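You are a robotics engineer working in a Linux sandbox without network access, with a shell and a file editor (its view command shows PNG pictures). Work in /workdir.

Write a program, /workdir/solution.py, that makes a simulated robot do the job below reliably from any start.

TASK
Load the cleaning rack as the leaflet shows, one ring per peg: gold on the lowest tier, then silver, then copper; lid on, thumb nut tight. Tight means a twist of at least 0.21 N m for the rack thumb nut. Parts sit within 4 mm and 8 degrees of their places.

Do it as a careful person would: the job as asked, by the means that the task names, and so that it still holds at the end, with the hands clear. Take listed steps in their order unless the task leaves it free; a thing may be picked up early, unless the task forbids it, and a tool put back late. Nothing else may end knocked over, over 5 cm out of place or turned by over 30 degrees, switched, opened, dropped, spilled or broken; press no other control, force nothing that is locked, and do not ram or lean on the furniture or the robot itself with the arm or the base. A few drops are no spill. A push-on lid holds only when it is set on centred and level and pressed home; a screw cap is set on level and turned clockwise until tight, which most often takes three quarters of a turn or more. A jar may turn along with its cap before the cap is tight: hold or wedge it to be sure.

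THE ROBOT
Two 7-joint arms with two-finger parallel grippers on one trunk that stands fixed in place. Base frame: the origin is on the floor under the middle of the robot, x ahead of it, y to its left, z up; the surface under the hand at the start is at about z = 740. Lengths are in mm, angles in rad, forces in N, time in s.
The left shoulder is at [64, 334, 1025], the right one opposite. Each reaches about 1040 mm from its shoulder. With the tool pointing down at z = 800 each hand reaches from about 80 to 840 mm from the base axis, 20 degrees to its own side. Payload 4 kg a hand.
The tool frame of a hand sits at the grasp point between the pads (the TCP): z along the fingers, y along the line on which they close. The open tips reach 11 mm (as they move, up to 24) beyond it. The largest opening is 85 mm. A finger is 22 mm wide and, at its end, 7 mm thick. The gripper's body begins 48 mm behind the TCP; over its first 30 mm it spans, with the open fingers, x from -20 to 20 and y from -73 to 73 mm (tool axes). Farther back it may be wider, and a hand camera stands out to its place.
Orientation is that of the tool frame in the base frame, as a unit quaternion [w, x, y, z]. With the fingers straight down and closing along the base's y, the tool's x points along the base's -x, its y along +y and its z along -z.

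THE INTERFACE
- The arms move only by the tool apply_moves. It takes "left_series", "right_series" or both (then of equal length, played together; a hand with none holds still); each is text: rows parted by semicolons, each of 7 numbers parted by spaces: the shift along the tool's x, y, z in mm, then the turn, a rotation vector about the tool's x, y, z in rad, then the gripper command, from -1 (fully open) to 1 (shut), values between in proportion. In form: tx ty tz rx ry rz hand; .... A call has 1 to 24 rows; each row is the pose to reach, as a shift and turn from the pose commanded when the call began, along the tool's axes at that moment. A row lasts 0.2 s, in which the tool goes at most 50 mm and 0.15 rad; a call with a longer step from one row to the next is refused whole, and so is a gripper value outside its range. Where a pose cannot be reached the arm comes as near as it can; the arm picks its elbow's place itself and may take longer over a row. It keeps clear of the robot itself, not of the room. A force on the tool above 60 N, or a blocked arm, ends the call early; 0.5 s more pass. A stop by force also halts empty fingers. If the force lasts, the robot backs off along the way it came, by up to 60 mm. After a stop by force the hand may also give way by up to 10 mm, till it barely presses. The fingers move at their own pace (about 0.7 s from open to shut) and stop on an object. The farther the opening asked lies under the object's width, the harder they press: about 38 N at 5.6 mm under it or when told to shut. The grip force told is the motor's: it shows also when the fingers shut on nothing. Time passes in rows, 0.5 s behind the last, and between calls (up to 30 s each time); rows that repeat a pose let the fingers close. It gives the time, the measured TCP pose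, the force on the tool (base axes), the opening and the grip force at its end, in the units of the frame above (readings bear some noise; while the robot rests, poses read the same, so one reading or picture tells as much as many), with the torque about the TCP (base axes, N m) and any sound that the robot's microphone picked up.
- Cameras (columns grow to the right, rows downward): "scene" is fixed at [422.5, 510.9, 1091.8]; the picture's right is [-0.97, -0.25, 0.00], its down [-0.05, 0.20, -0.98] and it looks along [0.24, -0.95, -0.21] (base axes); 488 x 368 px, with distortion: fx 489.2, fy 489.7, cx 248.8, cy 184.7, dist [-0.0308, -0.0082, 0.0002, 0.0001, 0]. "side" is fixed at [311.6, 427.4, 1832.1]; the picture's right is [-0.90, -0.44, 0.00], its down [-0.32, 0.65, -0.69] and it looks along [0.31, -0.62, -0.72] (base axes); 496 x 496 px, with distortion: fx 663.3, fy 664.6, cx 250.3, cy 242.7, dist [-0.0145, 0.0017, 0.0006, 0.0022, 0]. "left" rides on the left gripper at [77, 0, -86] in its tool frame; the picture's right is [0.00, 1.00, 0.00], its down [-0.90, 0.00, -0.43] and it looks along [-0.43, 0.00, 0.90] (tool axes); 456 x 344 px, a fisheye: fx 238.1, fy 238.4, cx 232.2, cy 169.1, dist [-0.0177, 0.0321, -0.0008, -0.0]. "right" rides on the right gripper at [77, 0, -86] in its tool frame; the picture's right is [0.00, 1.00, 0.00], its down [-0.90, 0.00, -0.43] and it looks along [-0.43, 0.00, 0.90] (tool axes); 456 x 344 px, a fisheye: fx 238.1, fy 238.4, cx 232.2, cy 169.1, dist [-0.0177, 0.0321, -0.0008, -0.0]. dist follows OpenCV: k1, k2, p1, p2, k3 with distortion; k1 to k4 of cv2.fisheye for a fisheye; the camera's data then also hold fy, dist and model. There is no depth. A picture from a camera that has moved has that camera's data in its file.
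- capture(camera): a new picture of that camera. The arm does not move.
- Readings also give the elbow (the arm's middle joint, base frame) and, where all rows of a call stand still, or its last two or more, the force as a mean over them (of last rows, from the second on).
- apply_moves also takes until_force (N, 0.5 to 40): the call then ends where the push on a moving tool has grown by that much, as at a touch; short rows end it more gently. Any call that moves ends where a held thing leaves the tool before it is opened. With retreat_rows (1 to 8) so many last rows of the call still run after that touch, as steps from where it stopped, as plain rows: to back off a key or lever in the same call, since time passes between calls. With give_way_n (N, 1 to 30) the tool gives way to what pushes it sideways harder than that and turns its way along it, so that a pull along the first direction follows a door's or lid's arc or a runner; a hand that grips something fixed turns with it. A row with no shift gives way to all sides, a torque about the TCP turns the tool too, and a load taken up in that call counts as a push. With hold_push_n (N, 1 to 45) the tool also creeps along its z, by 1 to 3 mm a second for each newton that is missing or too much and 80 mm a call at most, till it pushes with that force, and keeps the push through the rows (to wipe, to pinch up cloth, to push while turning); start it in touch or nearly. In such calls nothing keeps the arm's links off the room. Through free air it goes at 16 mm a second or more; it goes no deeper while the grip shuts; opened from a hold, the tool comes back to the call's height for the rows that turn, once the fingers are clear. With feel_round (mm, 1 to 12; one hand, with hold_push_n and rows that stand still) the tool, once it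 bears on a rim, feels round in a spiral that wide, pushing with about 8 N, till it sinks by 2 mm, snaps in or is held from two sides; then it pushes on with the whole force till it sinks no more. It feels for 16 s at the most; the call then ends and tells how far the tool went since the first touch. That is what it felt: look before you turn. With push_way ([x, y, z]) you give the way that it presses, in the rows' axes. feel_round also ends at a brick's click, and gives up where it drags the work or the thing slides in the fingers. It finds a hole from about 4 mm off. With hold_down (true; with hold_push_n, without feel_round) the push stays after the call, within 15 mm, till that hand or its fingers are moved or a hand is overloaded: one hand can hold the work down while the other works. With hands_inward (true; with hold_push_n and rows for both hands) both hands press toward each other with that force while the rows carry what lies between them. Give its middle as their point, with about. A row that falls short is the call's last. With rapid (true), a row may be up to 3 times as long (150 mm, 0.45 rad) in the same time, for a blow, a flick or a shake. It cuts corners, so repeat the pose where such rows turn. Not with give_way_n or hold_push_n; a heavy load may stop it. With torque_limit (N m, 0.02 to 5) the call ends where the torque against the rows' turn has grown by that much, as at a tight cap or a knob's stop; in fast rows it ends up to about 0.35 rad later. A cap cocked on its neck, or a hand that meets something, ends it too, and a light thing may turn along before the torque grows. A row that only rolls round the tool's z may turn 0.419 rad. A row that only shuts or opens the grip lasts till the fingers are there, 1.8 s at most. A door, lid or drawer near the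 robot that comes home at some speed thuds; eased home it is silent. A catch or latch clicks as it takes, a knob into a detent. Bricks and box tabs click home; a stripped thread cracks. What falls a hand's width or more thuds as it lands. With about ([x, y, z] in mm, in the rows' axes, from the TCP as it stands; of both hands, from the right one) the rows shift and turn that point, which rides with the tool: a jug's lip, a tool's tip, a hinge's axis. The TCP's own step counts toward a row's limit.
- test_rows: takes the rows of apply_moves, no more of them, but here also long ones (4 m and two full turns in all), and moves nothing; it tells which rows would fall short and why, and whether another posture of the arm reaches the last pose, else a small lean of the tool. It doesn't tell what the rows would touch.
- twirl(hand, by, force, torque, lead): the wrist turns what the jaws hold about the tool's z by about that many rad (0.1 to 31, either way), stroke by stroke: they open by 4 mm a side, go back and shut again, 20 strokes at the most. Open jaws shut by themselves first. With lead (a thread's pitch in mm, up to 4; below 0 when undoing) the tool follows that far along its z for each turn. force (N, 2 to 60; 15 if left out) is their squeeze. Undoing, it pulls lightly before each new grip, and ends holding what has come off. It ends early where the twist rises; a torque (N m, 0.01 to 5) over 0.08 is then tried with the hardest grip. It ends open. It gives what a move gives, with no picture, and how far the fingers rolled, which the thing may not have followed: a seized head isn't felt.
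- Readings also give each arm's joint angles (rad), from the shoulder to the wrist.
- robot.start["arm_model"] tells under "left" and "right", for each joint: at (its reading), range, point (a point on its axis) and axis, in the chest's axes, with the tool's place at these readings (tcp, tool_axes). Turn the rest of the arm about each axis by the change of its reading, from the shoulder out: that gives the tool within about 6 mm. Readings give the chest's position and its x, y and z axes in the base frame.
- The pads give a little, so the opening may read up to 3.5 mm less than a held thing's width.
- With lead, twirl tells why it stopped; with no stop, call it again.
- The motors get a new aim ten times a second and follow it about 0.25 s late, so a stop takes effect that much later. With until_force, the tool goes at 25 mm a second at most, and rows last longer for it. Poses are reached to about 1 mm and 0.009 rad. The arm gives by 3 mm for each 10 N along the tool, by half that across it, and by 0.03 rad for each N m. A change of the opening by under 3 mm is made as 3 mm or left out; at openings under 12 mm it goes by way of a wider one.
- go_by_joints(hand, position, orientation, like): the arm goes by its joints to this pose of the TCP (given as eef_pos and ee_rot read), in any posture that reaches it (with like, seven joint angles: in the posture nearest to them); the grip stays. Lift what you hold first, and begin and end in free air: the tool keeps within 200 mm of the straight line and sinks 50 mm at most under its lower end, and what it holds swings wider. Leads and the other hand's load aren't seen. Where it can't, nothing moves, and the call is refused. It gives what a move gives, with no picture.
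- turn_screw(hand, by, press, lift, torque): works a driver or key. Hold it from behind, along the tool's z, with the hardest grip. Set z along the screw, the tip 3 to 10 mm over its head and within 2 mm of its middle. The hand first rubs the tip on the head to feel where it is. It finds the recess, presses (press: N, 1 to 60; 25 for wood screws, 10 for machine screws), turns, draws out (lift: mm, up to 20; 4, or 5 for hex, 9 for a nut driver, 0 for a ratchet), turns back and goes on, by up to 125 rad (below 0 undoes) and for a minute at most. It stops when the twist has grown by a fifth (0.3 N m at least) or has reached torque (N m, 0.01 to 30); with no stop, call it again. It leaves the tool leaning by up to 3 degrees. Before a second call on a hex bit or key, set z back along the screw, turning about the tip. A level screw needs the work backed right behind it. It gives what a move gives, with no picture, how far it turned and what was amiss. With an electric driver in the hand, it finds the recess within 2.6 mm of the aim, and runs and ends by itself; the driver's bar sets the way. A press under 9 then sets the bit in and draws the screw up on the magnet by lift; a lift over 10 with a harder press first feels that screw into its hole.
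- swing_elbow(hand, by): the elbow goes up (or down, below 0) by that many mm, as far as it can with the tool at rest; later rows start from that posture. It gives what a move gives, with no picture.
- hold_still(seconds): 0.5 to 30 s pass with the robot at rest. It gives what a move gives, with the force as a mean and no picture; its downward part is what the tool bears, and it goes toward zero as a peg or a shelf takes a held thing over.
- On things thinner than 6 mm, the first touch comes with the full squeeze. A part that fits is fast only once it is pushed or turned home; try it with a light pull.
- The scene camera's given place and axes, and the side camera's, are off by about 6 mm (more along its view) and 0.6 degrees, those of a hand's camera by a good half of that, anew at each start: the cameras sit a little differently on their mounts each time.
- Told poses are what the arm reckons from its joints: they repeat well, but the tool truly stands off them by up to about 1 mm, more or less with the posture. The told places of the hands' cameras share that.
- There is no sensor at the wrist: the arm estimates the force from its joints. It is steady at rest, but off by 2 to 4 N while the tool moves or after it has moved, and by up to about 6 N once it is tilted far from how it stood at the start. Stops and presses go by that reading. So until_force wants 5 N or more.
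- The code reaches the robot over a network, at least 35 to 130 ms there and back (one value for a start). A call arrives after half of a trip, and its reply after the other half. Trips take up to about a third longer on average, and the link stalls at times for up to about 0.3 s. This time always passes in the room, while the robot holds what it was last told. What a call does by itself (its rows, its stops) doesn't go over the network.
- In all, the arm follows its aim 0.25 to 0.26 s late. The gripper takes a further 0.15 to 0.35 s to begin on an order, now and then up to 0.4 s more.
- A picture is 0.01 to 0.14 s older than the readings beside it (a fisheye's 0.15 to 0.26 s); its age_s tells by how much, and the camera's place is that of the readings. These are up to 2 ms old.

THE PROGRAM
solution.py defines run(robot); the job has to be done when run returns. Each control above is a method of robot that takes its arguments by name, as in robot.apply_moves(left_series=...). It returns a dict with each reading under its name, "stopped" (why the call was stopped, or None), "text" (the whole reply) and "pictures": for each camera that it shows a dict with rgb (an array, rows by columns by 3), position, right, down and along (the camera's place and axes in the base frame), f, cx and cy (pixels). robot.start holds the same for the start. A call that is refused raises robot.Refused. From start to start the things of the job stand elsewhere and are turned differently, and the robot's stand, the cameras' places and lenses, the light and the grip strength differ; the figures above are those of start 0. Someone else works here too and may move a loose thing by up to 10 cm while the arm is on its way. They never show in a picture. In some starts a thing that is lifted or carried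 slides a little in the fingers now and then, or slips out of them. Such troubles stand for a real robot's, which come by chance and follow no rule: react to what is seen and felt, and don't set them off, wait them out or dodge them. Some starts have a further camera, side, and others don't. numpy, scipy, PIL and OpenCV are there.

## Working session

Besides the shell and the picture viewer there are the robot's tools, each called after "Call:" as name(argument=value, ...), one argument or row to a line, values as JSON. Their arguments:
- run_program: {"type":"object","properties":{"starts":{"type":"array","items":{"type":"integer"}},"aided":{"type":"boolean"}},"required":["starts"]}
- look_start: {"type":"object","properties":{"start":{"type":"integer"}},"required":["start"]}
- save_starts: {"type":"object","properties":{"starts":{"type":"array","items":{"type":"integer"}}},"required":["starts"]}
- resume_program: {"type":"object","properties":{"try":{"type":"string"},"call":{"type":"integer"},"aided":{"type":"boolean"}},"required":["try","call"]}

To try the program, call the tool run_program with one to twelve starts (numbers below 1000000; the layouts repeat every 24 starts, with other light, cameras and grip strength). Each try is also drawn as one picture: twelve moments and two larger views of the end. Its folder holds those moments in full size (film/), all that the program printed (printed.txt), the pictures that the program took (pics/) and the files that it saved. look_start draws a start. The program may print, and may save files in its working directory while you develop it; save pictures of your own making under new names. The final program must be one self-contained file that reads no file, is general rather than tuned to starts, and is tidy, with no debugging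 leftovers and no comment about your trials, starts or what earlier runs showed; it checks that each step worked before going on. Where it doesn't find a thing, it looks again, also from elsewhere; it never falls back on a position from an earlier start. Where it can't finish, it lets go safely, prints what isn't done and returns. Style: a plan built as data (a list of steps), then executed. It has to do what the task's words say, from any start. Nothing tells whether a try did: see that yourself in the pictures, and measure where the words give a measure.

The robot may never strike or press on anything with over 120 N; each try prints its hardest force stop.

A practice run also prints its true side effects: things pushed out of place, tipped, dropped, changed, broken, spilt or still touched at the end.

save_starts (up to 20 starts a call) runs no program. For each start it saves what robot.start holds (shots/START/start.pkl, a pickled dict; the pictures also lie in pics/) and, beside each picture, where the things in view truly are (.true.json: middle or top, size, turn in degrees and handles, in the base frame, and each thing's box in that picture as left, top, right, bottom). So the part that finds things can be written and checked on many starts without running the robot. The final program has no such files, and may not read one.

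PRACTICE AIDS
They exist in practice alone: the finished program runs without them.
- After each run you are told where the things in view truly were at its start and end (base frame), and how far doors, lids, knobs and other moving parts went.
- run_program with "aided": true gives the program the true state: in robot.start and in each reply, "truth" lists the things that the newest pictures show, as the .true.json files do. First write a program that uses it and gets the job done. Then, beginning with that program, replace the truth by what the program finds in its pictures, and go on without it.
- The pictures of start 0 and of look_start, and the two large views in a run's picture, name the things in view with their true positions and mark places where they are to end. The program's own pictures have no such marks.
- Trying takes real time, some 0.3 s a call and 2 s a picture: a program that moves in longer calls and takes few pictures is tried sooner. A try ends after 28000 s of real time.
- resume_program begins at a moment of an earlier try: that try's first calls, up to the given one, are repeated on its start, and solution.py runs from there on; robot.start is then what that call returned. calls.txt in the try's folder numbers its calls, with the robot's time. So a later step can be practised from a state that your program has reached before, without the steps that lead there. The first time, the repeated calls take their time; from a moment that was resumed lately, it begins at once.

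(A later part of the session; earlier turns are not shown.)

Call:
run_program(
  starts=[893127,41863,112370,205931,298452,377009,455222,530647,611980,702453,788126,944301],
  aided=true,
)

```text
start 893127: the program ran to its end; ended at 948 s after 473 calls; force stops 0; side effects: none; picture: runs/058_start893127/film.png
truly, at the start (base frame, mm): cleaning rack stand middle [743.0, -402.0, 807.0], turned -65.0 degrees; peg tier middle [558.0, -532.0, 756.0], turned 14.0 degrees; plain gold ring middle [640.0, -178.0, 760.0], turned -90.0 degrees; plain gold ring middle [695.0, -282.0, 760.0], turned -86.0 degrees; plain gold ring middle [750.0, -230.0, 760.0], turned -90.0 degrees; peg tier middle [690.0, -552.0, 756.0], turned -73.0 degrees; plain silver ring middle [640.0, -230.0, 760.0], turned -90.0 degrees; plain silver ring middle [695.0, -178.0, 760.0], turned -90.0 degrees; plain silver ring middle [750.0, -282.0, 760.0], turned -90.0 degrees; peg tier middle [820.0, -545.0, 756.0], turned -40.0 degrees; plain copper ring middle [640.0, -282.0, 760.0], turned -90.0 degrees; plain copper ring middle [695.0, -230.0, 760.0], turned -90.0 degrees; plain copper ring middle [749.0, -178.0, 760.0], turned -95.0 degrees; rack lid middle [558.0, -380.0, 749.0], turned 156.0 degrees; rack thumb nut middle [528.0, -172.0, 749.0], turned 179.0 degrees; transformer cover middle [565.0, -720.0, 766.0], turned -90.0 degrees
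truly, at the end (base frame, mm): cleaning rack stand middle [742.0, -399.0, 807.0], turned -66.0 degrees; peg tier middle [742.0, -399.0, 829.0], turned -40.0 degrees; plain gold ring middle [774.0, -402.0, 759.0], turned 94.0 degrees; plain gold ring middle [730.0, -370.0, 759.0], turned -157.0 degrees; plain gold ring middle [724.0, -423.0, 759.0], turned -36.0 degrees; peg tier middle [742.0, -399.0, 767.0], turned -157.0 degrees; plain silver ring middle [774.0, -404.0, 790.0], turned 85.0 degrees; plain silver ring middle [732.0, -370.0, 790.0], turned -160.0 degrees; plain silver ring middle [723.0, -423.0, 790.0], turned -36.0 degrees; peg tier middle [743.0, -399.0, 798.0], turned -159.0 degrees; plain copper ring middle [722.0, -423.0, 821.0], turned -85.0 degrees; plain copper ring middle [773.0, -403.0, 821.0], turned 37.0 degrees; plain copper ring middle [732.0, -369.0, 821.0], turned 147.0 degrees; rack lid middle [743.0, -399.0, 853.0], turned 140.0 degrees; rack thumb nut middle [742.0, -399.0, 871.0], turned 125.0 degrees; rouge bar middle [585.0, -65.0, 767.0], turned -96.0 degrees
The rack is loaded and the nut took 0.35 N m.

start 41863: the program ran to its end; ended at 909 s after 477 calls; force stops 0; side effects: none; picture: runs/058_start41863/film.png
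truly, at the start (base frame, mm): cleaning rack stand middle [676.0, -356.0, 807.0], turned -100.0 degrees; peg tier middle [556.0, -538.0, 756.0], turned -142.0 degrees; plain gold ring middle [640.0, -128.0, 760.0], turned -90.0 degrees; plain gold ring middle [695.0, -232.0, 760.0], turned -90.0 degrees; plain gold ring middle [749.0, -180.0, 760.0], turned -121.0 degrees; peg tier middle [692.0, -487.0, 756.0], turned -72.0 degrees; plain silver ring middle [640.0, -180.0, 760.0], turned -90.0 degrees; plain silver ring middle [695.0, -128.0, 760.0], turned -90.0 degrees; plain silver ring middle [750.0, -232.0, 760.0], turned -90.0 degrees; peg tier middle [820.0, -495.0, 756.0], turned -40.0 degrees; plain copper ring middle [640.0, -232.0, 760.0], turned -90.0 degrees; plain copper ring middle [695.0, -180.0, 760.0], turned -90.0 degrees; plain copper ring middle [750.0, -130.0, 760.0], turned -99.0 degrees; rack lid middle [539.0, -341.0, 749.0], turned 19.0 degrees; rack thumb nut middle [841.0, -263.0, 749.0], turned -113.0 degrees; rouge bar middle [585.0, -15.0, 767.0], turned -96.0 degrees
truly, at the end (base frame, mm): cleaning rack stand middle [676.0, -355.0, 807.0], turned -101.0 degrees; peg tier middle [676.0, -355.0, 798.0], turned 86.0 degrees; plain gold ring middle [663.0, -327.0, 759.0], turned -152.0 degrees; plain gold ring middle [659.0, -380.0, 759.0], turned -36.0 degrees; plain gold ring middle [708.0, -356.0, 759.0], turned 54.0 degrees; peg tier middle [676.0, -355.0, 767.0], turned -154.0 degrees; plain silver ring middle [662.0, -327.0, 790.0], turned 157.0 degrees; plain silver ring middle [658.0, -380.0, 790.0], turned -34.0 degrees; plain silver ring middle [708.0, -357.0, 790.0], turned 93.0 degrees; peg tier middle [676.0,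 -355.0, 829.0], turned -154.0 degrees; plain copper ring middle [663.0, -327.0, 821.0], turned -154.0 degrees; plain copper ring middle [707.0, -356.0, 821.0], turned 42.0 degrees; plain copper ring middle [658.0, -380.0, 821.0], turned -92.0 degrees; rack lid middle [676.0, -355.0, 853.0], turned 25.0 degrees; rack thumb nut middle [676.0, -355.0, 871.0], turned -128.0 degrees; transformer cover middle [565.0, -670.0, 766.0], turned -90.0 degrees
tier 3 on the rod: not yet (the tier is not where it was)
The rack is loaded and the nut took 0.27 N m.

start 112370: the program ran to its end; ended at 914 s after 472 calls; force stops 0; side effects: none; picture: runs/058_start112370/film.png
truly, at the start (base frame, mm): cleaning rack stand middle [742.0, -329.0, 807.0], turned 141.0 degrees; peg tier middle [555.0, -467.0, 756.0], turned -62.0 degrees; plain gold ring middle [640.0, -128.0, 760.0], turned -90.0 degrees; plain gold ring middle [695.0, -232.0, 760.0], turned -90.0 degrees; plain gold ring middle [749.0, -179.0, 760.0], turned -86.0 degrees; peg tier middle [689.0, -506.0, 756.0], turned -73.0 degrees; plain silver ring middle [640.0, -180.0, 760.0], turned -90.0 degrees; plain silver ring middle [695.0, -128.0, 760.0], turned -90.0 degrees; plain silver ring middle [750.0, -232.0, 760.0], turned -90.0 degrees; peg tier middle [820.0, -495.0, 756.0], turned -40.0 degrees; plain copper ring middle [640.0, -232.0, 760.0], turned -90.0 degrees; plain copper ring middle [695.0, -180.0, 760.0], turned -90.0 degrees; plain copper ring middle [750.0, -128.0, 760.0], turned -90.0 degrees; rack lid middle [568.0, -323.0, 749.0], turned 22.0 degrees; rack thumb nut middle [556.0, -207.0, 749.0], turned 140.0 degrees; transformer cover middle [565.0, -670.0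, 766.0], turned -90.0 degrees
truly, at the end (base frame, mm): cleaning rack stand middle [742.0, -327.0, 807.0], turned 134.0 degrees; peg tier middle [742.0, -327.0, 829.0], turned 83.0 degrees; plain gold ring middle [773.0, -332.0, 759.0], turned 88.0 degrees; plain gold ring middle [724.0, -353.0, 759.0], turned -40.0 degrees; plain gold ring middle [730.0, -298.0, 759.0], turned -155.0 degrees; peg tier middle [742.0, -327.0, 798.0], turned 83.0 degrees; plain silver ring middle [723.0, -352.0, 790.0], turned -33.0 degrees; plain silver ring middle [773.0, -330.0, 790.0], turned 34.0 degrees; plain silver ring middle [730.0, -299.0, 790.0], turned -113.0 degrees; peg tier middle [742.0, -328.0, 767.0], turned 83.0 degrees; plain copper ring middle [724.0, -353.0, 821.0], turned -82.0 degrees; plain copper ring middle [773.0, -331.0, 821.0], turned 38.0 degrees; plain copper ring middle [730.0, -298.0, 821.0], turned 156.0 degrees; rack lid middle [742.0, -327.0, 853.0], turned 23.0 degrees; rack thumb nut middle [742.0, -327.0, 871.0], turned 98.0 degrees; transformer cover middle [565.0, -670.0, 766.0], turned -90.0 degrees
The rack is loaded and the nut took 0.31 N m.

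start 205931: the program ran to its end; ended at 992 s after 521 calls; force stops 0; side effects: rr knob is still touched; picture: runs/058_start205931/film.png
truly, at the start (base frame, mm): cleaning rack stand middle [705.0, -389.0, 807.0], turned -85.0 degrees; peg tier middle [545.0, -494.0, 756.0], turned 130.0 degrees; plain gold ring middle [640.0, -178.0, 760.0], turned -90.0 degrees; plain gold ring middle [695.0, -282.0, 760.0], turned -90.0 degrees; plain gold ring middle [750.0, -230.0, 760.0], turned -90.0 degrees; peg tier middle [691.0, -529.0, 756.0], turned -73.0 degrees; plain silver ring middle [640.0, -230.0, 760.0], turned -90.0 degrees; plain silver ring middle [695.0, -178.0, 760.0], turned -90.0 degrees; plain silver ring middle [750.0, -282.0, 760.0], turned -90.0 degrees; peg tier middle [820.0, -545.0, 756.0], turned -40.0 degrees; plain copper ring middle [640.0, -282.0, 760.0], turned -90.0 degrees; plain copper ring middle [695.0, -230.0, 760.0], turned -90.0 degrees; plain copper ring middle [750.0, -178.0, 760.0], turned -90.0 degrees; rack lid middle [553.0, -334.0, 749.0], turned 64.0 degrees; rack thumb nut middle [831.0, -374.0, 749.0], turned -70.0 degrees; rouge bar middle [585.0, -65.0, 767.0], turned -96.0 degrees
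truly, at the end (base frame, mm): cleaning rack stand middle [701.0, -422.0, 807.0], turned -97.0 degrees; peg tier middle [700.0, -422.0, 829.0], turned 77.0 degrees; plain gold ring middle [694.0, -391.0, 759.0], turned -166.0 degrees; plain gold ring middle [677.0, -443.0, 759.0], turned -54.0 degrees; plain gold ring middle [729.0, -432.0, 759.0], turned 74.0 degrees; peg tier middle [701.0, -422.0, 767.0], turned -169.0 degrees; plain silver ring middle [694.0, -393.0, 790.0], turned -163.0 degrees; plain silver ring middle [729.0, -434.0, 790.0], turned 86.0 degrees; plain silver ring middle [676.0, -443.0, 790.0], turned -3.0 degrees; peg tier middle [700.0, -422.0, 798.0], turned -170.0 degrees; plain copper ring middle [730.0, -430.0, 821.0], turned 77.0 degrees; plain copper ring middle [691.0, -394.0, 821.0], turned -157.0 degrees; plain copper ring middle [679.0, -446.0, 821.0], turned -46.0 degrees; rack lid middle [701.0, -422.0, 854.0], turned 75.0 degrees; rack thumb nut middle [700.0, -422.0, 878.0], turned -15.0 degrees; rack leaflet middle [989.0, -395.0, 873.0], turned -90.0 degrees
thumb nut on the rod: not yet (the nut does not go down the rod)
thumb nut on the rod: not yet (the rack is not where it was)
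thumb nut on the rod: not yet (the rack is not where it was)
thumb nut on the rod: not yet (the rack is not where it was)
thumb nut on the rod: not yet (the rack is not where it was)
thumb nut on the rod: not yet (the rack is not where it was)
thumb nut on the rod: not yet (the rack is not where it was)
thumb nut on the rod: not yet (stopped in row 5 (right hand): the held thing left the tool; the commanded pose is now the measured one)
The hand could not withdraw: stopped in row 6 (right hand): the force on the tool changed by as much as was asked; the commanded pose now lies on the row's line, as far along as the tool got
Not done: thumb nut on the rod, thumb nut tight

start 298452: the program ran to its end; ended at 895 s after 460 calls; force stops 0; side effects: none; picture: runs/058_start298452/film.png
truly, at the start (base frame, mm): cleaning rack stand middle [751.0, -370.0, 807.0], turned 67.0 degrees; peg tier middle [573.0, -506.0, 756.0], turned -92.0 degrees; plain gold ring middle [640.0, -178.0, 760.0], turned -90.0 degrees; plain gold ring middle [695.0, -282.0, 760.0], turned -90.0 degrees; plain gold ring middle [750.0, -230.0, 760.0], turned -90.0 degrees; peg tier middle [697.0, -534.0, 756.0], turned -71.0 degrees; plain silver ring middle [640.0, -230.0, 760.0], turned -90.0 degrees; plain silver ring middle [695.0, -178.0, 760.0], turned -90.0 degrees; plain silver ring middle [750.0, -282.0, 760.0], turned -90.0 degrees; peg tier middle [820.0, -545.0, 756.0], turned -40.0 degrees; plain copper ring middle [640.0, -282.0, 760.0], turned -90.0 degrees; plain copper ring middle [695.0, -230.0, 760.0], turned -90.0 degrees; plain copper ring middle [750.0, -178.0, 760.0], turned -90.0 degrees; rack lid middle [569.0, -369.0, 749.0], turned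 -103.0 degrees; rack thumb nut middle [550.0, -253.0, 749.0], turned -8.0 degrees; transformer cover middle [565.0, -720.0, 766.0], turned -90.0 degrees
truly, at the end (base frame, mm): cleaning rack stand middle [745.0, -372.0, 807.0], turned 69.0 degrees; peg tier middle [745.0, -372.0, 829.0], turned 95.0 degrees; plain gold ring middle [727.0, -346.0, 759.0], turned -143.0 degrees; plain gold ring middle [731.0, -400.0, 759.0], turned -26.0 degrees; plain gold ring middle [776.0, -369.0, 759.0], turned 96.0 degrees; peg tier middle [744.0, -372.0, 767.0], turned 95.0 degrees; plain silver ring middle [731.0, -400.0, 790.0], turned -25.0 degrees; plain silver ring middle [776.0, -370.0, 790.0], turned 95.0 degrees; plain silver ring middle [727.0, -346.0, 790.0], turned -85.0 degrees; peg tier middle [744.0, -372.0, 798.0], turned 95.0 degrees; plain copper ring middle [776.0, -370.0, 821.0], turned 46.0 degrees; plain copper ring middle [732.0, -399.0, 821.0], turned -70.0 degrees; plain copper ring middle [727.0, -346.0, 821.0], turned 170.0 degrees; rack lid middle [745.0, -372.0, 853.0], turned -86.0 degrees; rack thumb nut middle [745.0, -372.0, 871.0], turned -49.0 degrees; rouge bar middle [585.0, -65.0, 767.0], turned -96.0 degrees
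The rack is loaded and the nut took 0.34 N m.

start 377009: the program ran to its end; ended at 944 s after 488 calls; force stops 0; side effects: none; picture: runs/058_start377009/film.png
truly, at the start (base frame, mm): cleaning rack stand middle [693.0, -359.0, 807.0], turned 176.0 degrees; peg tier middle [672.0, -528.0, 756.0], turned -98.0 degrees; plain gold ring middle [640.0, -128.0, 760.0], turned -90.0 degrees; plain gold ring middle [695.0, -232.0, 760.0], turned -90.0 degrees; plain gold ring middle [750.0, -180.0, 760.0], turned -90.0 degrees; peg tier middle [819.0, -354.0, 756.0], turned 83.0 degrees; plain silver ring middle [640.0, -180.0, 760.0], turned -90.0 degrees; plain silver ring middle [695.0, -127.0, 760.0], turned -93.0 degrees; plain silver ring middle [750.0, -232.0, 760.0], turned -90.0 degrees; peg tier middle [805.0, -534.0, 756.0], turned -52.0 degrees; plain copper ring middle [640.0, -232.0, 760.0], turned -90.0 degrees; plain copper ring middle [695.0, -180.0, 760.0], turned -90.0 degrees; plain copper ring middle [750.0, -128.0, 760.0], turned -90.0 degrees; rack lid middle [568.0, -351.0, 749.0], turned -178.0 degrees; rack thumb nut middle [559.0, -203.0, 749.0], turned -97.0 degrees; rouge bar middle [585.0, -15.0, 767.0], turned -96.0 degrees
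truly, at the end (base frame, mm): cleaning rack stand middle [691.0, -358.0, 807.0], turned 176.0 degrees; peg tier middle [691.0, -358.0, 798.0], turned -153.0 degrees; plain gold ring middle [674.0, -383.0, 759.0], turned -81.0 degrees; plain gold ring middle [677.0, -329.0, 759.0], turned -161.0 degrees; plain gold ring middle [723.0, -358.0, 759.0], turned 85.0 degrees; peg tier middle [691.0, -357.0, 767.0], turned -33.0 degrees; plain silver ring middle [676.0, -330.0, 790.0], turned -153.0 degrees; plain silver ring middle [675.0, -385.0, 790.0], turned -120.0 degrees; plain silver ring middle [723.0, -359.0, 790.0], turned 92.0 degrees; peg tier middle [691.0, -357.0, 829.0], turned 86.0 degrees; plain copper ring middle [674.0, -384.0, 821.0], turned -75.0 degrees; plain copper ring middle [723.0, -360.0, 821.0], turned 38.0 degrees; plain copper ring middle [678.0, -329.0, 821.0], turned 160.0 degrees; rack lid middle [691.0, -357.0, 853.0], turned -154.0 degrees; rack thumb nut middle [691.0, -358.0, 871.0], turned -137.0 degrees; transformer cover middle [565.0, -670.0, 766.0], turned -90.0 degrees
silver ring 3 on its peg: not yet (a finger caught on something)
The rack is loaded and the nut took 0.32 N m.

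start 455222: the program ran to its end; ended at 956 s after 487 calls; force stops 0; side effects: none; picture: runs/058_start455222/film.png
truly, at the start (base frame, mm): cleaning rack stand middle [765.0, -343.0, 807.0], turned -118.0 degrees; peg tier middle [564.0, -518.0, 756.0], turned -84.0 degrees; plain gold ring middle [640.0, -128.0, 760.0], turned -90.0 degrees; plain gold ring middle [695.0, -232.0, 760.0], turned -90.0 degrees; plain gold ring middle [750.0, -180.0, 760.0], turned -90.0 degrees; peg tier middle [697.0, -539.0, 756.0], turned -65.0 degrees; plain silver ring middle [640.0, -180.0, 760.0], turned -90.0 degrees; plain silver ring middle [695.0, -128.0, 760.0], turned -90.0 degrees; plain silver ring middle [750.0, -232.0, 760.0], turned -90.0 degrees; peg tier middle [820.0, -505.0, 756.0], turned -34.0 degrees; plain copper ring middle [640.0, -232.0, 760.0], turned -90.0 degrees; plain copper ring middle [695.0, -180.0, 760.0], turned -90.0 degrees; plain copper ring middle [750.0, -128.0, 760.0], turned -90.0 degrees; rack lid middle [553.0, -347.0, 749.0], turned -39.0 degrees; rack thumb nut middle [541.0, -225.0, 749.0], turned 82.0 degrees; rouge bar middle [585.0, -15.0, 767.0], turned -96.0 degrees
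truly, at the end (base frame, mm): cleaning rack stand middle [745.0, -344.0, 807.0], turned -120.0 degrees; peg tier middle [745.0, -344.0, 829.0], turned -156.0 degrees; plain gold ring middle [776.0, -348.0, 759.0], turned 37.0 degrees; plain gold ring middle [731.0, -316.0, 759.0], turned -156.0 degrees; plain gold ring middle [727.0, -370.0, 759.0], turned -81.0 degrees; peg tier middle [745.0, -344.0, 798.0], turned -154.0 degrees; plain silver ring middle [731.0, -316.0, 790.0], turned 157.0 degrees; plain silver ring middle [728.0, -370.0, 790.0], turned -81.0 degrees; plain silver ring middle [777.0, -347.0, 790.0], turned 87.0 degrees; peg tier middle [745.0, -344.0, 767.0], turned 85.0 degrees; plain copper ring middle [726.0, -370.0, 821.0], turned -84.0 degrees; plain copper ring middle [732.0, -317.0, 821.0], turned 160.0 degrees; plain copper ring middle [776.0, -347.0, 821.0], turned 39.0 degrees; rack lid middle [744.0, -344.0, 853.0], turned -37.0 degrees; rack thumb nut middle [745.0, -344.0, 871.0], turned 34.0 degrees; transformer cover middle [565.0, -670.0, 766.0], turned -90.0 degrees
The rack is loaded and the nut took 0.34 N m.

start 530647: the program ran to its end; ended at 1001 s after 562 calls; force stops 0; side effects: none; picture: runs/058_start530647/film.png
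truly, at the start (base frame, mm): cleaning rack stand middle [676.0, -356.0, 807.0], turned -100.0 degrees; peg tier middle [556.0, -538.0, 756.0], turned -142.0 degrees; plain gold ring middle [640.0, -128.0, 760.0], turned -90.0 degrees; plain gold ring middle [695.0, -232.0, 760.0], turned -90.0 degrees; plain gold ring middle [749.0, -180.0, 760.0], turned -121.0 degrees; peg tier middle [692.0, -487.0, 756.0], turned -72.0 degrees; plain silver ring middle [640.0, -180.0, 760.0], turned -90.0 degrees; plain silver ring middle [695.0, -128.0, 760.0], turned -90.0 degrees; plain silver ring middle [750.0, -232.0, 760.0], turned -90.0 degrees; peg tier middle [820.0, -495.0, 756.0], turned -40.0 degrees; plain copper ring middle [640.0, -232.0, 760.0], turned -90.0 degrees; plain copper ring middle [695.0, -180.0, 760.0], turned -90.0 degrees; plain copper ring middle [750.0, -130.0, 760.0], turned -99.0 degrees; rack lid middle [539.0, -341.0, 749.0], turned 19.0 degrees; rack thumb nut middle [841.0, -263.0, 749.0], turned -113.0 degrees; rouge bar middle [585.0, -15.0, 767.0], turned -96.0 degrees
truly, at the end (base frame, mm): cleaning rack stand middle [679.0, -351.0, 807.0], turned -98.0 degrees; peg tier middle [680.0, -352.0, 798.0], turned -31.0 degrees; plain gold ring middle [664.0, -326.0, 759.0], turned -144.0 degrees; plain gold ring middle [665.0, -378.0, 759.0], turned -30.0 degrees; plain gold ring middle [711.0, -351.0, 759.0], turned 48.0 degrees; peg tier middle [680.0, -351.0, 829.0], turned 88.0 degrees; plain silver ring middle [664.0, -325.0, 790.0], turned 161.0 degrees; plain silver ring middle [711.0, -353.0, 790.0], turned 89.0 degrees; plain silver ring middle [664.0, -379.0, 790.0], turned -28.0 degrees; peg tier middle [680.0, -352.0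, 767.0], turned 92.0 degrees; plain copper ring middle [665.0, -325.0, 821.0], turned -168.0 degrees; plain copper ring middle [664.0, -377.0, 821.0], turned -76.0 degrees; plain copper ring middle [712.0, -353.0, 821.0], turned 30.0 degrees; rack lid middle [680.0, -351.0, 853.0], turned 28.0 degrees; rack thumb nut middle [679.0, -351.0, 871.0], turned -139.0 degrees; transformer cover middle [565.0, -670.0, 766.0], turned -90.0 degrees
tier 2 on the rod: not yet (the tier is not where it was)
The rack is loaded and the nut took 0.27 N m.

start 611980: the program ran to its end; ended at 937 s after 483 calls; force stops 0; side effects: none; picture: runs/058_start611980/film.png
truly, at the start (base frame, mm): cleaning rack stand middle [782.0, -314.0, 807.0], turned 100.0 degrees; peg tier middle [540.0, -540.0, 756.0], turned 131.0 degrees; plain gold ring middle [640.0, -128.0, 760.0], turned -90.0 degrees; plain gold ring middle [695.0, -232.0, 760.0], turned -90.0 degrees; plain gold ring middle [730.0, -176.0, 756.0], turned -93.0 degrees; peg tier middle [688.0, -446.0, 756.0], turned -72.0 degrees; plain silver ring middle [640.0, -180.0, 760.0], turned -90.0 degrees; plain silver ring middle [695.0, -128.0, 760.0], turned -90.0 degrees; plain silver ring middle [750.0, -232.0, 760.0], turned -90.0 degrees; peg tier middle [820.0, -495.0, 756.0], turned -40.0 degrees; plain copper ring middle [640.0, -232.0, 760.0], turned -90.0 degrees; plain copper ring middle [695.0, -180.0, 760.0], turned -90.0 degrees; plain copper ring middle [750.0, -128.0, 760.0], turned -90.0 degrees; rack lid middle [538.0, -312.0, 749.0], turned -62.0 degrees; rack thumb nut middle [551.0, -196.0, 749.0], turned 115.0 degrees; transformer cover middle [565.0, -670.0, 766.0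], turned -90.0 degrees
truly, at the end (base frame, mm): cleaning rack stand middle [743.0, -331.0, 807.0], turned 104.0 degrees; peg tier middle [743.0, -332.0, 829.0], turned -22.0 degrees; plain gold ring middle [732.0, -360.0, 759.0], turned -69.0 degrees; plain gold ring middle [775.0, -328.0, 759.0], turned 97.0 degrees; plain gold ring middle [725.0, -308.0, 759.0], turned -130.0 degrees; peg tier middle [744.0, -332.0, 767.0], turned 98.0 degrees; plain silver ring middle [730.0, -360.0, 790.0], turned -20.0 degrees; plain silver ring middle [724.0, -307.0, 790.0], turned 171.0 degrees; plain silver ring middle [774.0, -328.0, 790.0], turned 143.0 degrees; peg tier middle [743.0, -331.0, 798.0], turned 98.0 degrees; plain copper ring middle [775.0, -328.0, 821.0], turned 50.0 degrees; plain copper ring middle [732.0, -360.0, 821.0], turned -69.0 degrees; plain copper ring middle [724.0, -307.0, 821.0], turned 172.0 degrees; rack lid middle [743.0, -331.0, 853.0], turned -82.0 degrees; rack thumb nut middle [743.0, -331.0, 871.0], turned 72.0 degrees; transformer cover middle [565.0, -670.0, 766.0], turned -90.0 degrees
The rack is loaded and the nut took 0.29 N m.

start 702453: the program ran to its end; ended at 879 s after 464 calls; force stops 0; side effects: none; picture: runs/058_start702453/film.png
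truly, at the start (base frame, mm): cleaning rack stand middle [763.0, -345.0, 807.0], turned -150.0 degrees; peg tier middle [583.0, -482.0, 756.0], turned 0.0 degrees; plain gold ring middle [639.0, -127.0, 760.0], turned -86.0 degrees; plain gold ring middle [695.0, -232.0, 760.0], turned -90.0 degrees; plain gold ring middle [750.0, -180.0, 760.0], turned -90.0 degrees; peg tier middle [705.0, -495.0, 756.0], turned -65.0 degrees; plain silver ring middle [640.0, -180.0, 760.0], turned -90.0 degrees; plain silver ring middle [695.0, -128.0, 760.0], turned -90.0 degrees; plain silver ring middle [750.0, -232.0, 760.0], turned -90.0 degrees; peg tier middle [820.0, -495.0, 756.0], turned -40.0 degrees; plain copper ring middle [640.0, -232.0, 760.0], turned -90.0 degrees; plain copper ring middle [695.0, -180.0, 760.0], turned -90.0 degrees; plain copper ring middle [750.0, -128.0, 760.0], turned -90.0 degrees; rack lid middle [532.0, -121.0, 749.0], turned -170.0 degrees; rack thumb nut middle [651.0, -307.0, 749.0], turned -121.0 degrees; rouge bar middle [585.0, -15.0, 767.0], turned -96.0 degrees
truly, at the end (base frame, mm): cleaning rack stand middle [745.0, -343.0, 807.0], turned -154.0 degrees; peg tier middle [745.0, -344.0, 829.0], turned -154.0 degrees; plain gold ring middle [777.0, -345.0, 759.0], turned 40.0 degrees; plain gold ring middle [728.0, -369.0, 759.0], turned -37.0 degrees; plain gold ring middle [733.0, -316.0, 759.0], turned 159.0 degrees; peg tier middle [745.0, -344.0, 798.0], turned -154.0 degrees; plain silver ring middle [732.0, -316.0, 790.0], turned -154.0 degrees; plain silver ring middle [728.0, -370.0, 790.0], turned -27.0 degrees; plain silver ring middle [777.0, -346.0, 790.0], turned 90.0 degrees; peg tier middle [745.0,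 -344.0, 767.0], turned -155.0 degrees; plain copper ring middle [727.0, -370.0, 821.0], turned -80.0 degrees; plain copper ring middle [732.0, -317.0, 821.0], turned 161.0 degrees; plain copper ring middle [777.0, -345.0, 821.0], turned 41.0 degrees; rack lid middle [745.0, -343.0, 853.0], turned 146.0 degrees; rack thumb nut middle [745.0, -343.0, 871.0], turned -153.0 degrees; transformer cover middle [565.0, -670.0, 766.0], turned -90.0 degrees
The rack is loaded and the nut took 0.32 N m.

start 788126: the program ran to its end; ended at 936 s after 471 calls; force stops 0; side effects: none; picture: runs/058_start788126/film.png
truly, at the start (base frame, mm): cleaning rack stand middle [765.0, -343.0, 807.0], turned -118.0 degrees; peg tier middle [564.0, -518.0, 756.0], turned -84.0 degrees; plain gold ring middle [640.0, -128.0, 760.0], turned -90.0 degrees; plain gold ring middle [695.0, -232.0, 760.0], turned -90.0 degrees; plain gold ring middle [750.0, -180.0, 760.0], turned -90.0 degrees; peg tier middle [698.0, -538.0, 756.0], turned -65.0 degrees; plain silver ring middle [640.0, -180.0, 760.0], turned -90.0 degrees; plain silver ring middle [695.0, -128.0, 760.0], turned -90.0 degrees; plain silver ring middle [750.0, -232.0, 760.0], turned -90.0 degrees; peg tier middle [820.0, -504.0, 756.0], turned -34.0 degrees; plain copper ring middle [640.0, -232.0, 760.0], turned -90.0 degrees; plain copper ring middle [695.0, -180.0, 760.0], turned -90.0 degrees; plain copper ring middle [750.0, -128.0, 760.0], turned -90.0 degrees; rack lid middle [553.0, -347.0, 749.0], turned -39.0 degrees; rack thumb nut middle [541.0, -225.0, 749.0], turned 82.0 degrees; rouge bar middle [585.0, -15.0, 767.0], turned -96.0 degrees
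truly, at the end (base frame, mm): cleaning rack stand middle [743.0, -347.0, 807.0], turned -120.0 degrees; peg tier middle [743.0, -348.0, 829.0], turned -156.0 degrees; plain gold ring middle [728.0, -320.0, 759.0], turned 160.0 degrees; plain gold ring middle [727.0, -375.0, 759.0], turned -33.0 degrees; plain gold ring middle [775.0, -349.0, 759.0], turned 42.0 degrees; peg tier middle [743.0, -348.0, 798.0], turned 87.0 degrees; plain silver ring middle [726.0, -373.0, 790.0], turned -32.0 degrees; plain silver ring middle [728.0, -320.0, 790.0], turned 160.0 degrees; plain silver ring middle [774.0, -350.0, 790.0], turned 89.0 degrees; peg tier middle [743.0, -348.0, 767.0], turned 89.0 degrees; plain copper ring middle [724.0, -373.0, 821.0], turned -84.0 degrees; plain copper ring middle [729.0, -319.0, 821.0], turned 160.0 degrees; plain copper ring middle [774.0, -350.0, 821.0], turned 39.0 degrees; rack lid middle [743.0, -348.0, 853.0], turned -36.0 degrees; rack thumb nut middle [743.0, -347.0, 871.0], turned 41.0 degrees; transformer cover middle [565.0, -670.0, 766.0], turned -90.0 degrees
The rack is loaded and the nut took 0.37 N m.

start 944301: the program ran to its end; ended at 909 s after 468 calls; force stops 0; side effects: none; picture: runs/058_start944301/film.png
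truly, at the start (base frame, mm): cleaning rack stand middle [763.0, -345.0, 807.0], turned -150.0 degrees; peg tier middle [583.0, -482.0, 756.0], turned 0.0 degrees; plain gold ring middle [639.0, -128.0, 760.0], turned -86.0 degrees; plain gold ring middle [695.0, -232.0, 760.0], turned -90.0 degrees; plain gold ring middle [750.0, -180.0, 760.0], turned -90.0 degrees; peg tier middle [705.0, -495.0, 756.0], turned -65.0 degrees; plain silver ring middle [640.0, -180.0, 760.0], turned -90.0 degrees; plain silver ring middle [695.0, -128.0, 760.0], turned -90.0 degrees; plain silver ring middle [750.0, -232.0, 760.0], turned -90.0 degrees; peg tier middle [820.0, -495.0, 756.0], turned -40.0 degrees; plain copper ring middle [640.0, -232.0, 760.0], turned -90.0 degrees; plain copper ring middle [695.0, -180.0, 760.0], turned -90.0 degrees; plain copper ring middle [750.0, -128.0, 760.0], turned -90.0 degrees; rack lid middle [532.0, -122.0, 749.0], turned -170.0 degrees; rack thumb nut middle [651.0, -307.0, 749.0], turned -121.0 degrees; rouge bar middle [585.0, -15.0, 767.0], turned -96.0 degrees
truly, at the end (base frame, mm): cleaning rack stand middle [743.0, -341.0, 807.0], turned -158.0 degrees; peg tier middle [743.0, -341.0, 829.0], turned -160.0 degrees; plain gold ring middle [733.0, -311.0, 759.0], turned 157.0 degrees; plain gold ring middle [723.0, -365.0, 759.0], turned -41.0 degrees; plain gold ring middle [774.0, -344.0, 759.0], turned 35.0 degrees; peg tier middle [743.0, -340.0, 767.0], turned -159.0 degrees; plain silver ring middle [733.0, -312.0, 790.0], turned 156.0 degrees; plain silver ring middle [723.0, -365.0, 790.0], turned -86.0 degrees; plain silver ring middle [775.0, -346.0, 790.0], turned 81.0 degrees; peg tier middle [743.0, -341.0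, 798.0], turned -159.0 degrees; plain copper ring middle [723.0, -364.0, 821.0], turned -86.0 degrees; plain copper ring middle [733.0, -312.0, 821.0], turned 155.0 degrees; plain copper ring middle [774.0, -345.0, 821.0], turned 34.0 degrees; rack lid middle [743.0, -341.0, 853.0], turned 139.0 degrees; rack thumb nut middle [743.0, -341.0, 871.0], turned -155.0 degrees; transformer cover middle [565.0, -670.0, 766.0], turned -90.0 degrees
The rack is loaded and the nut took 0.32 N m.
```

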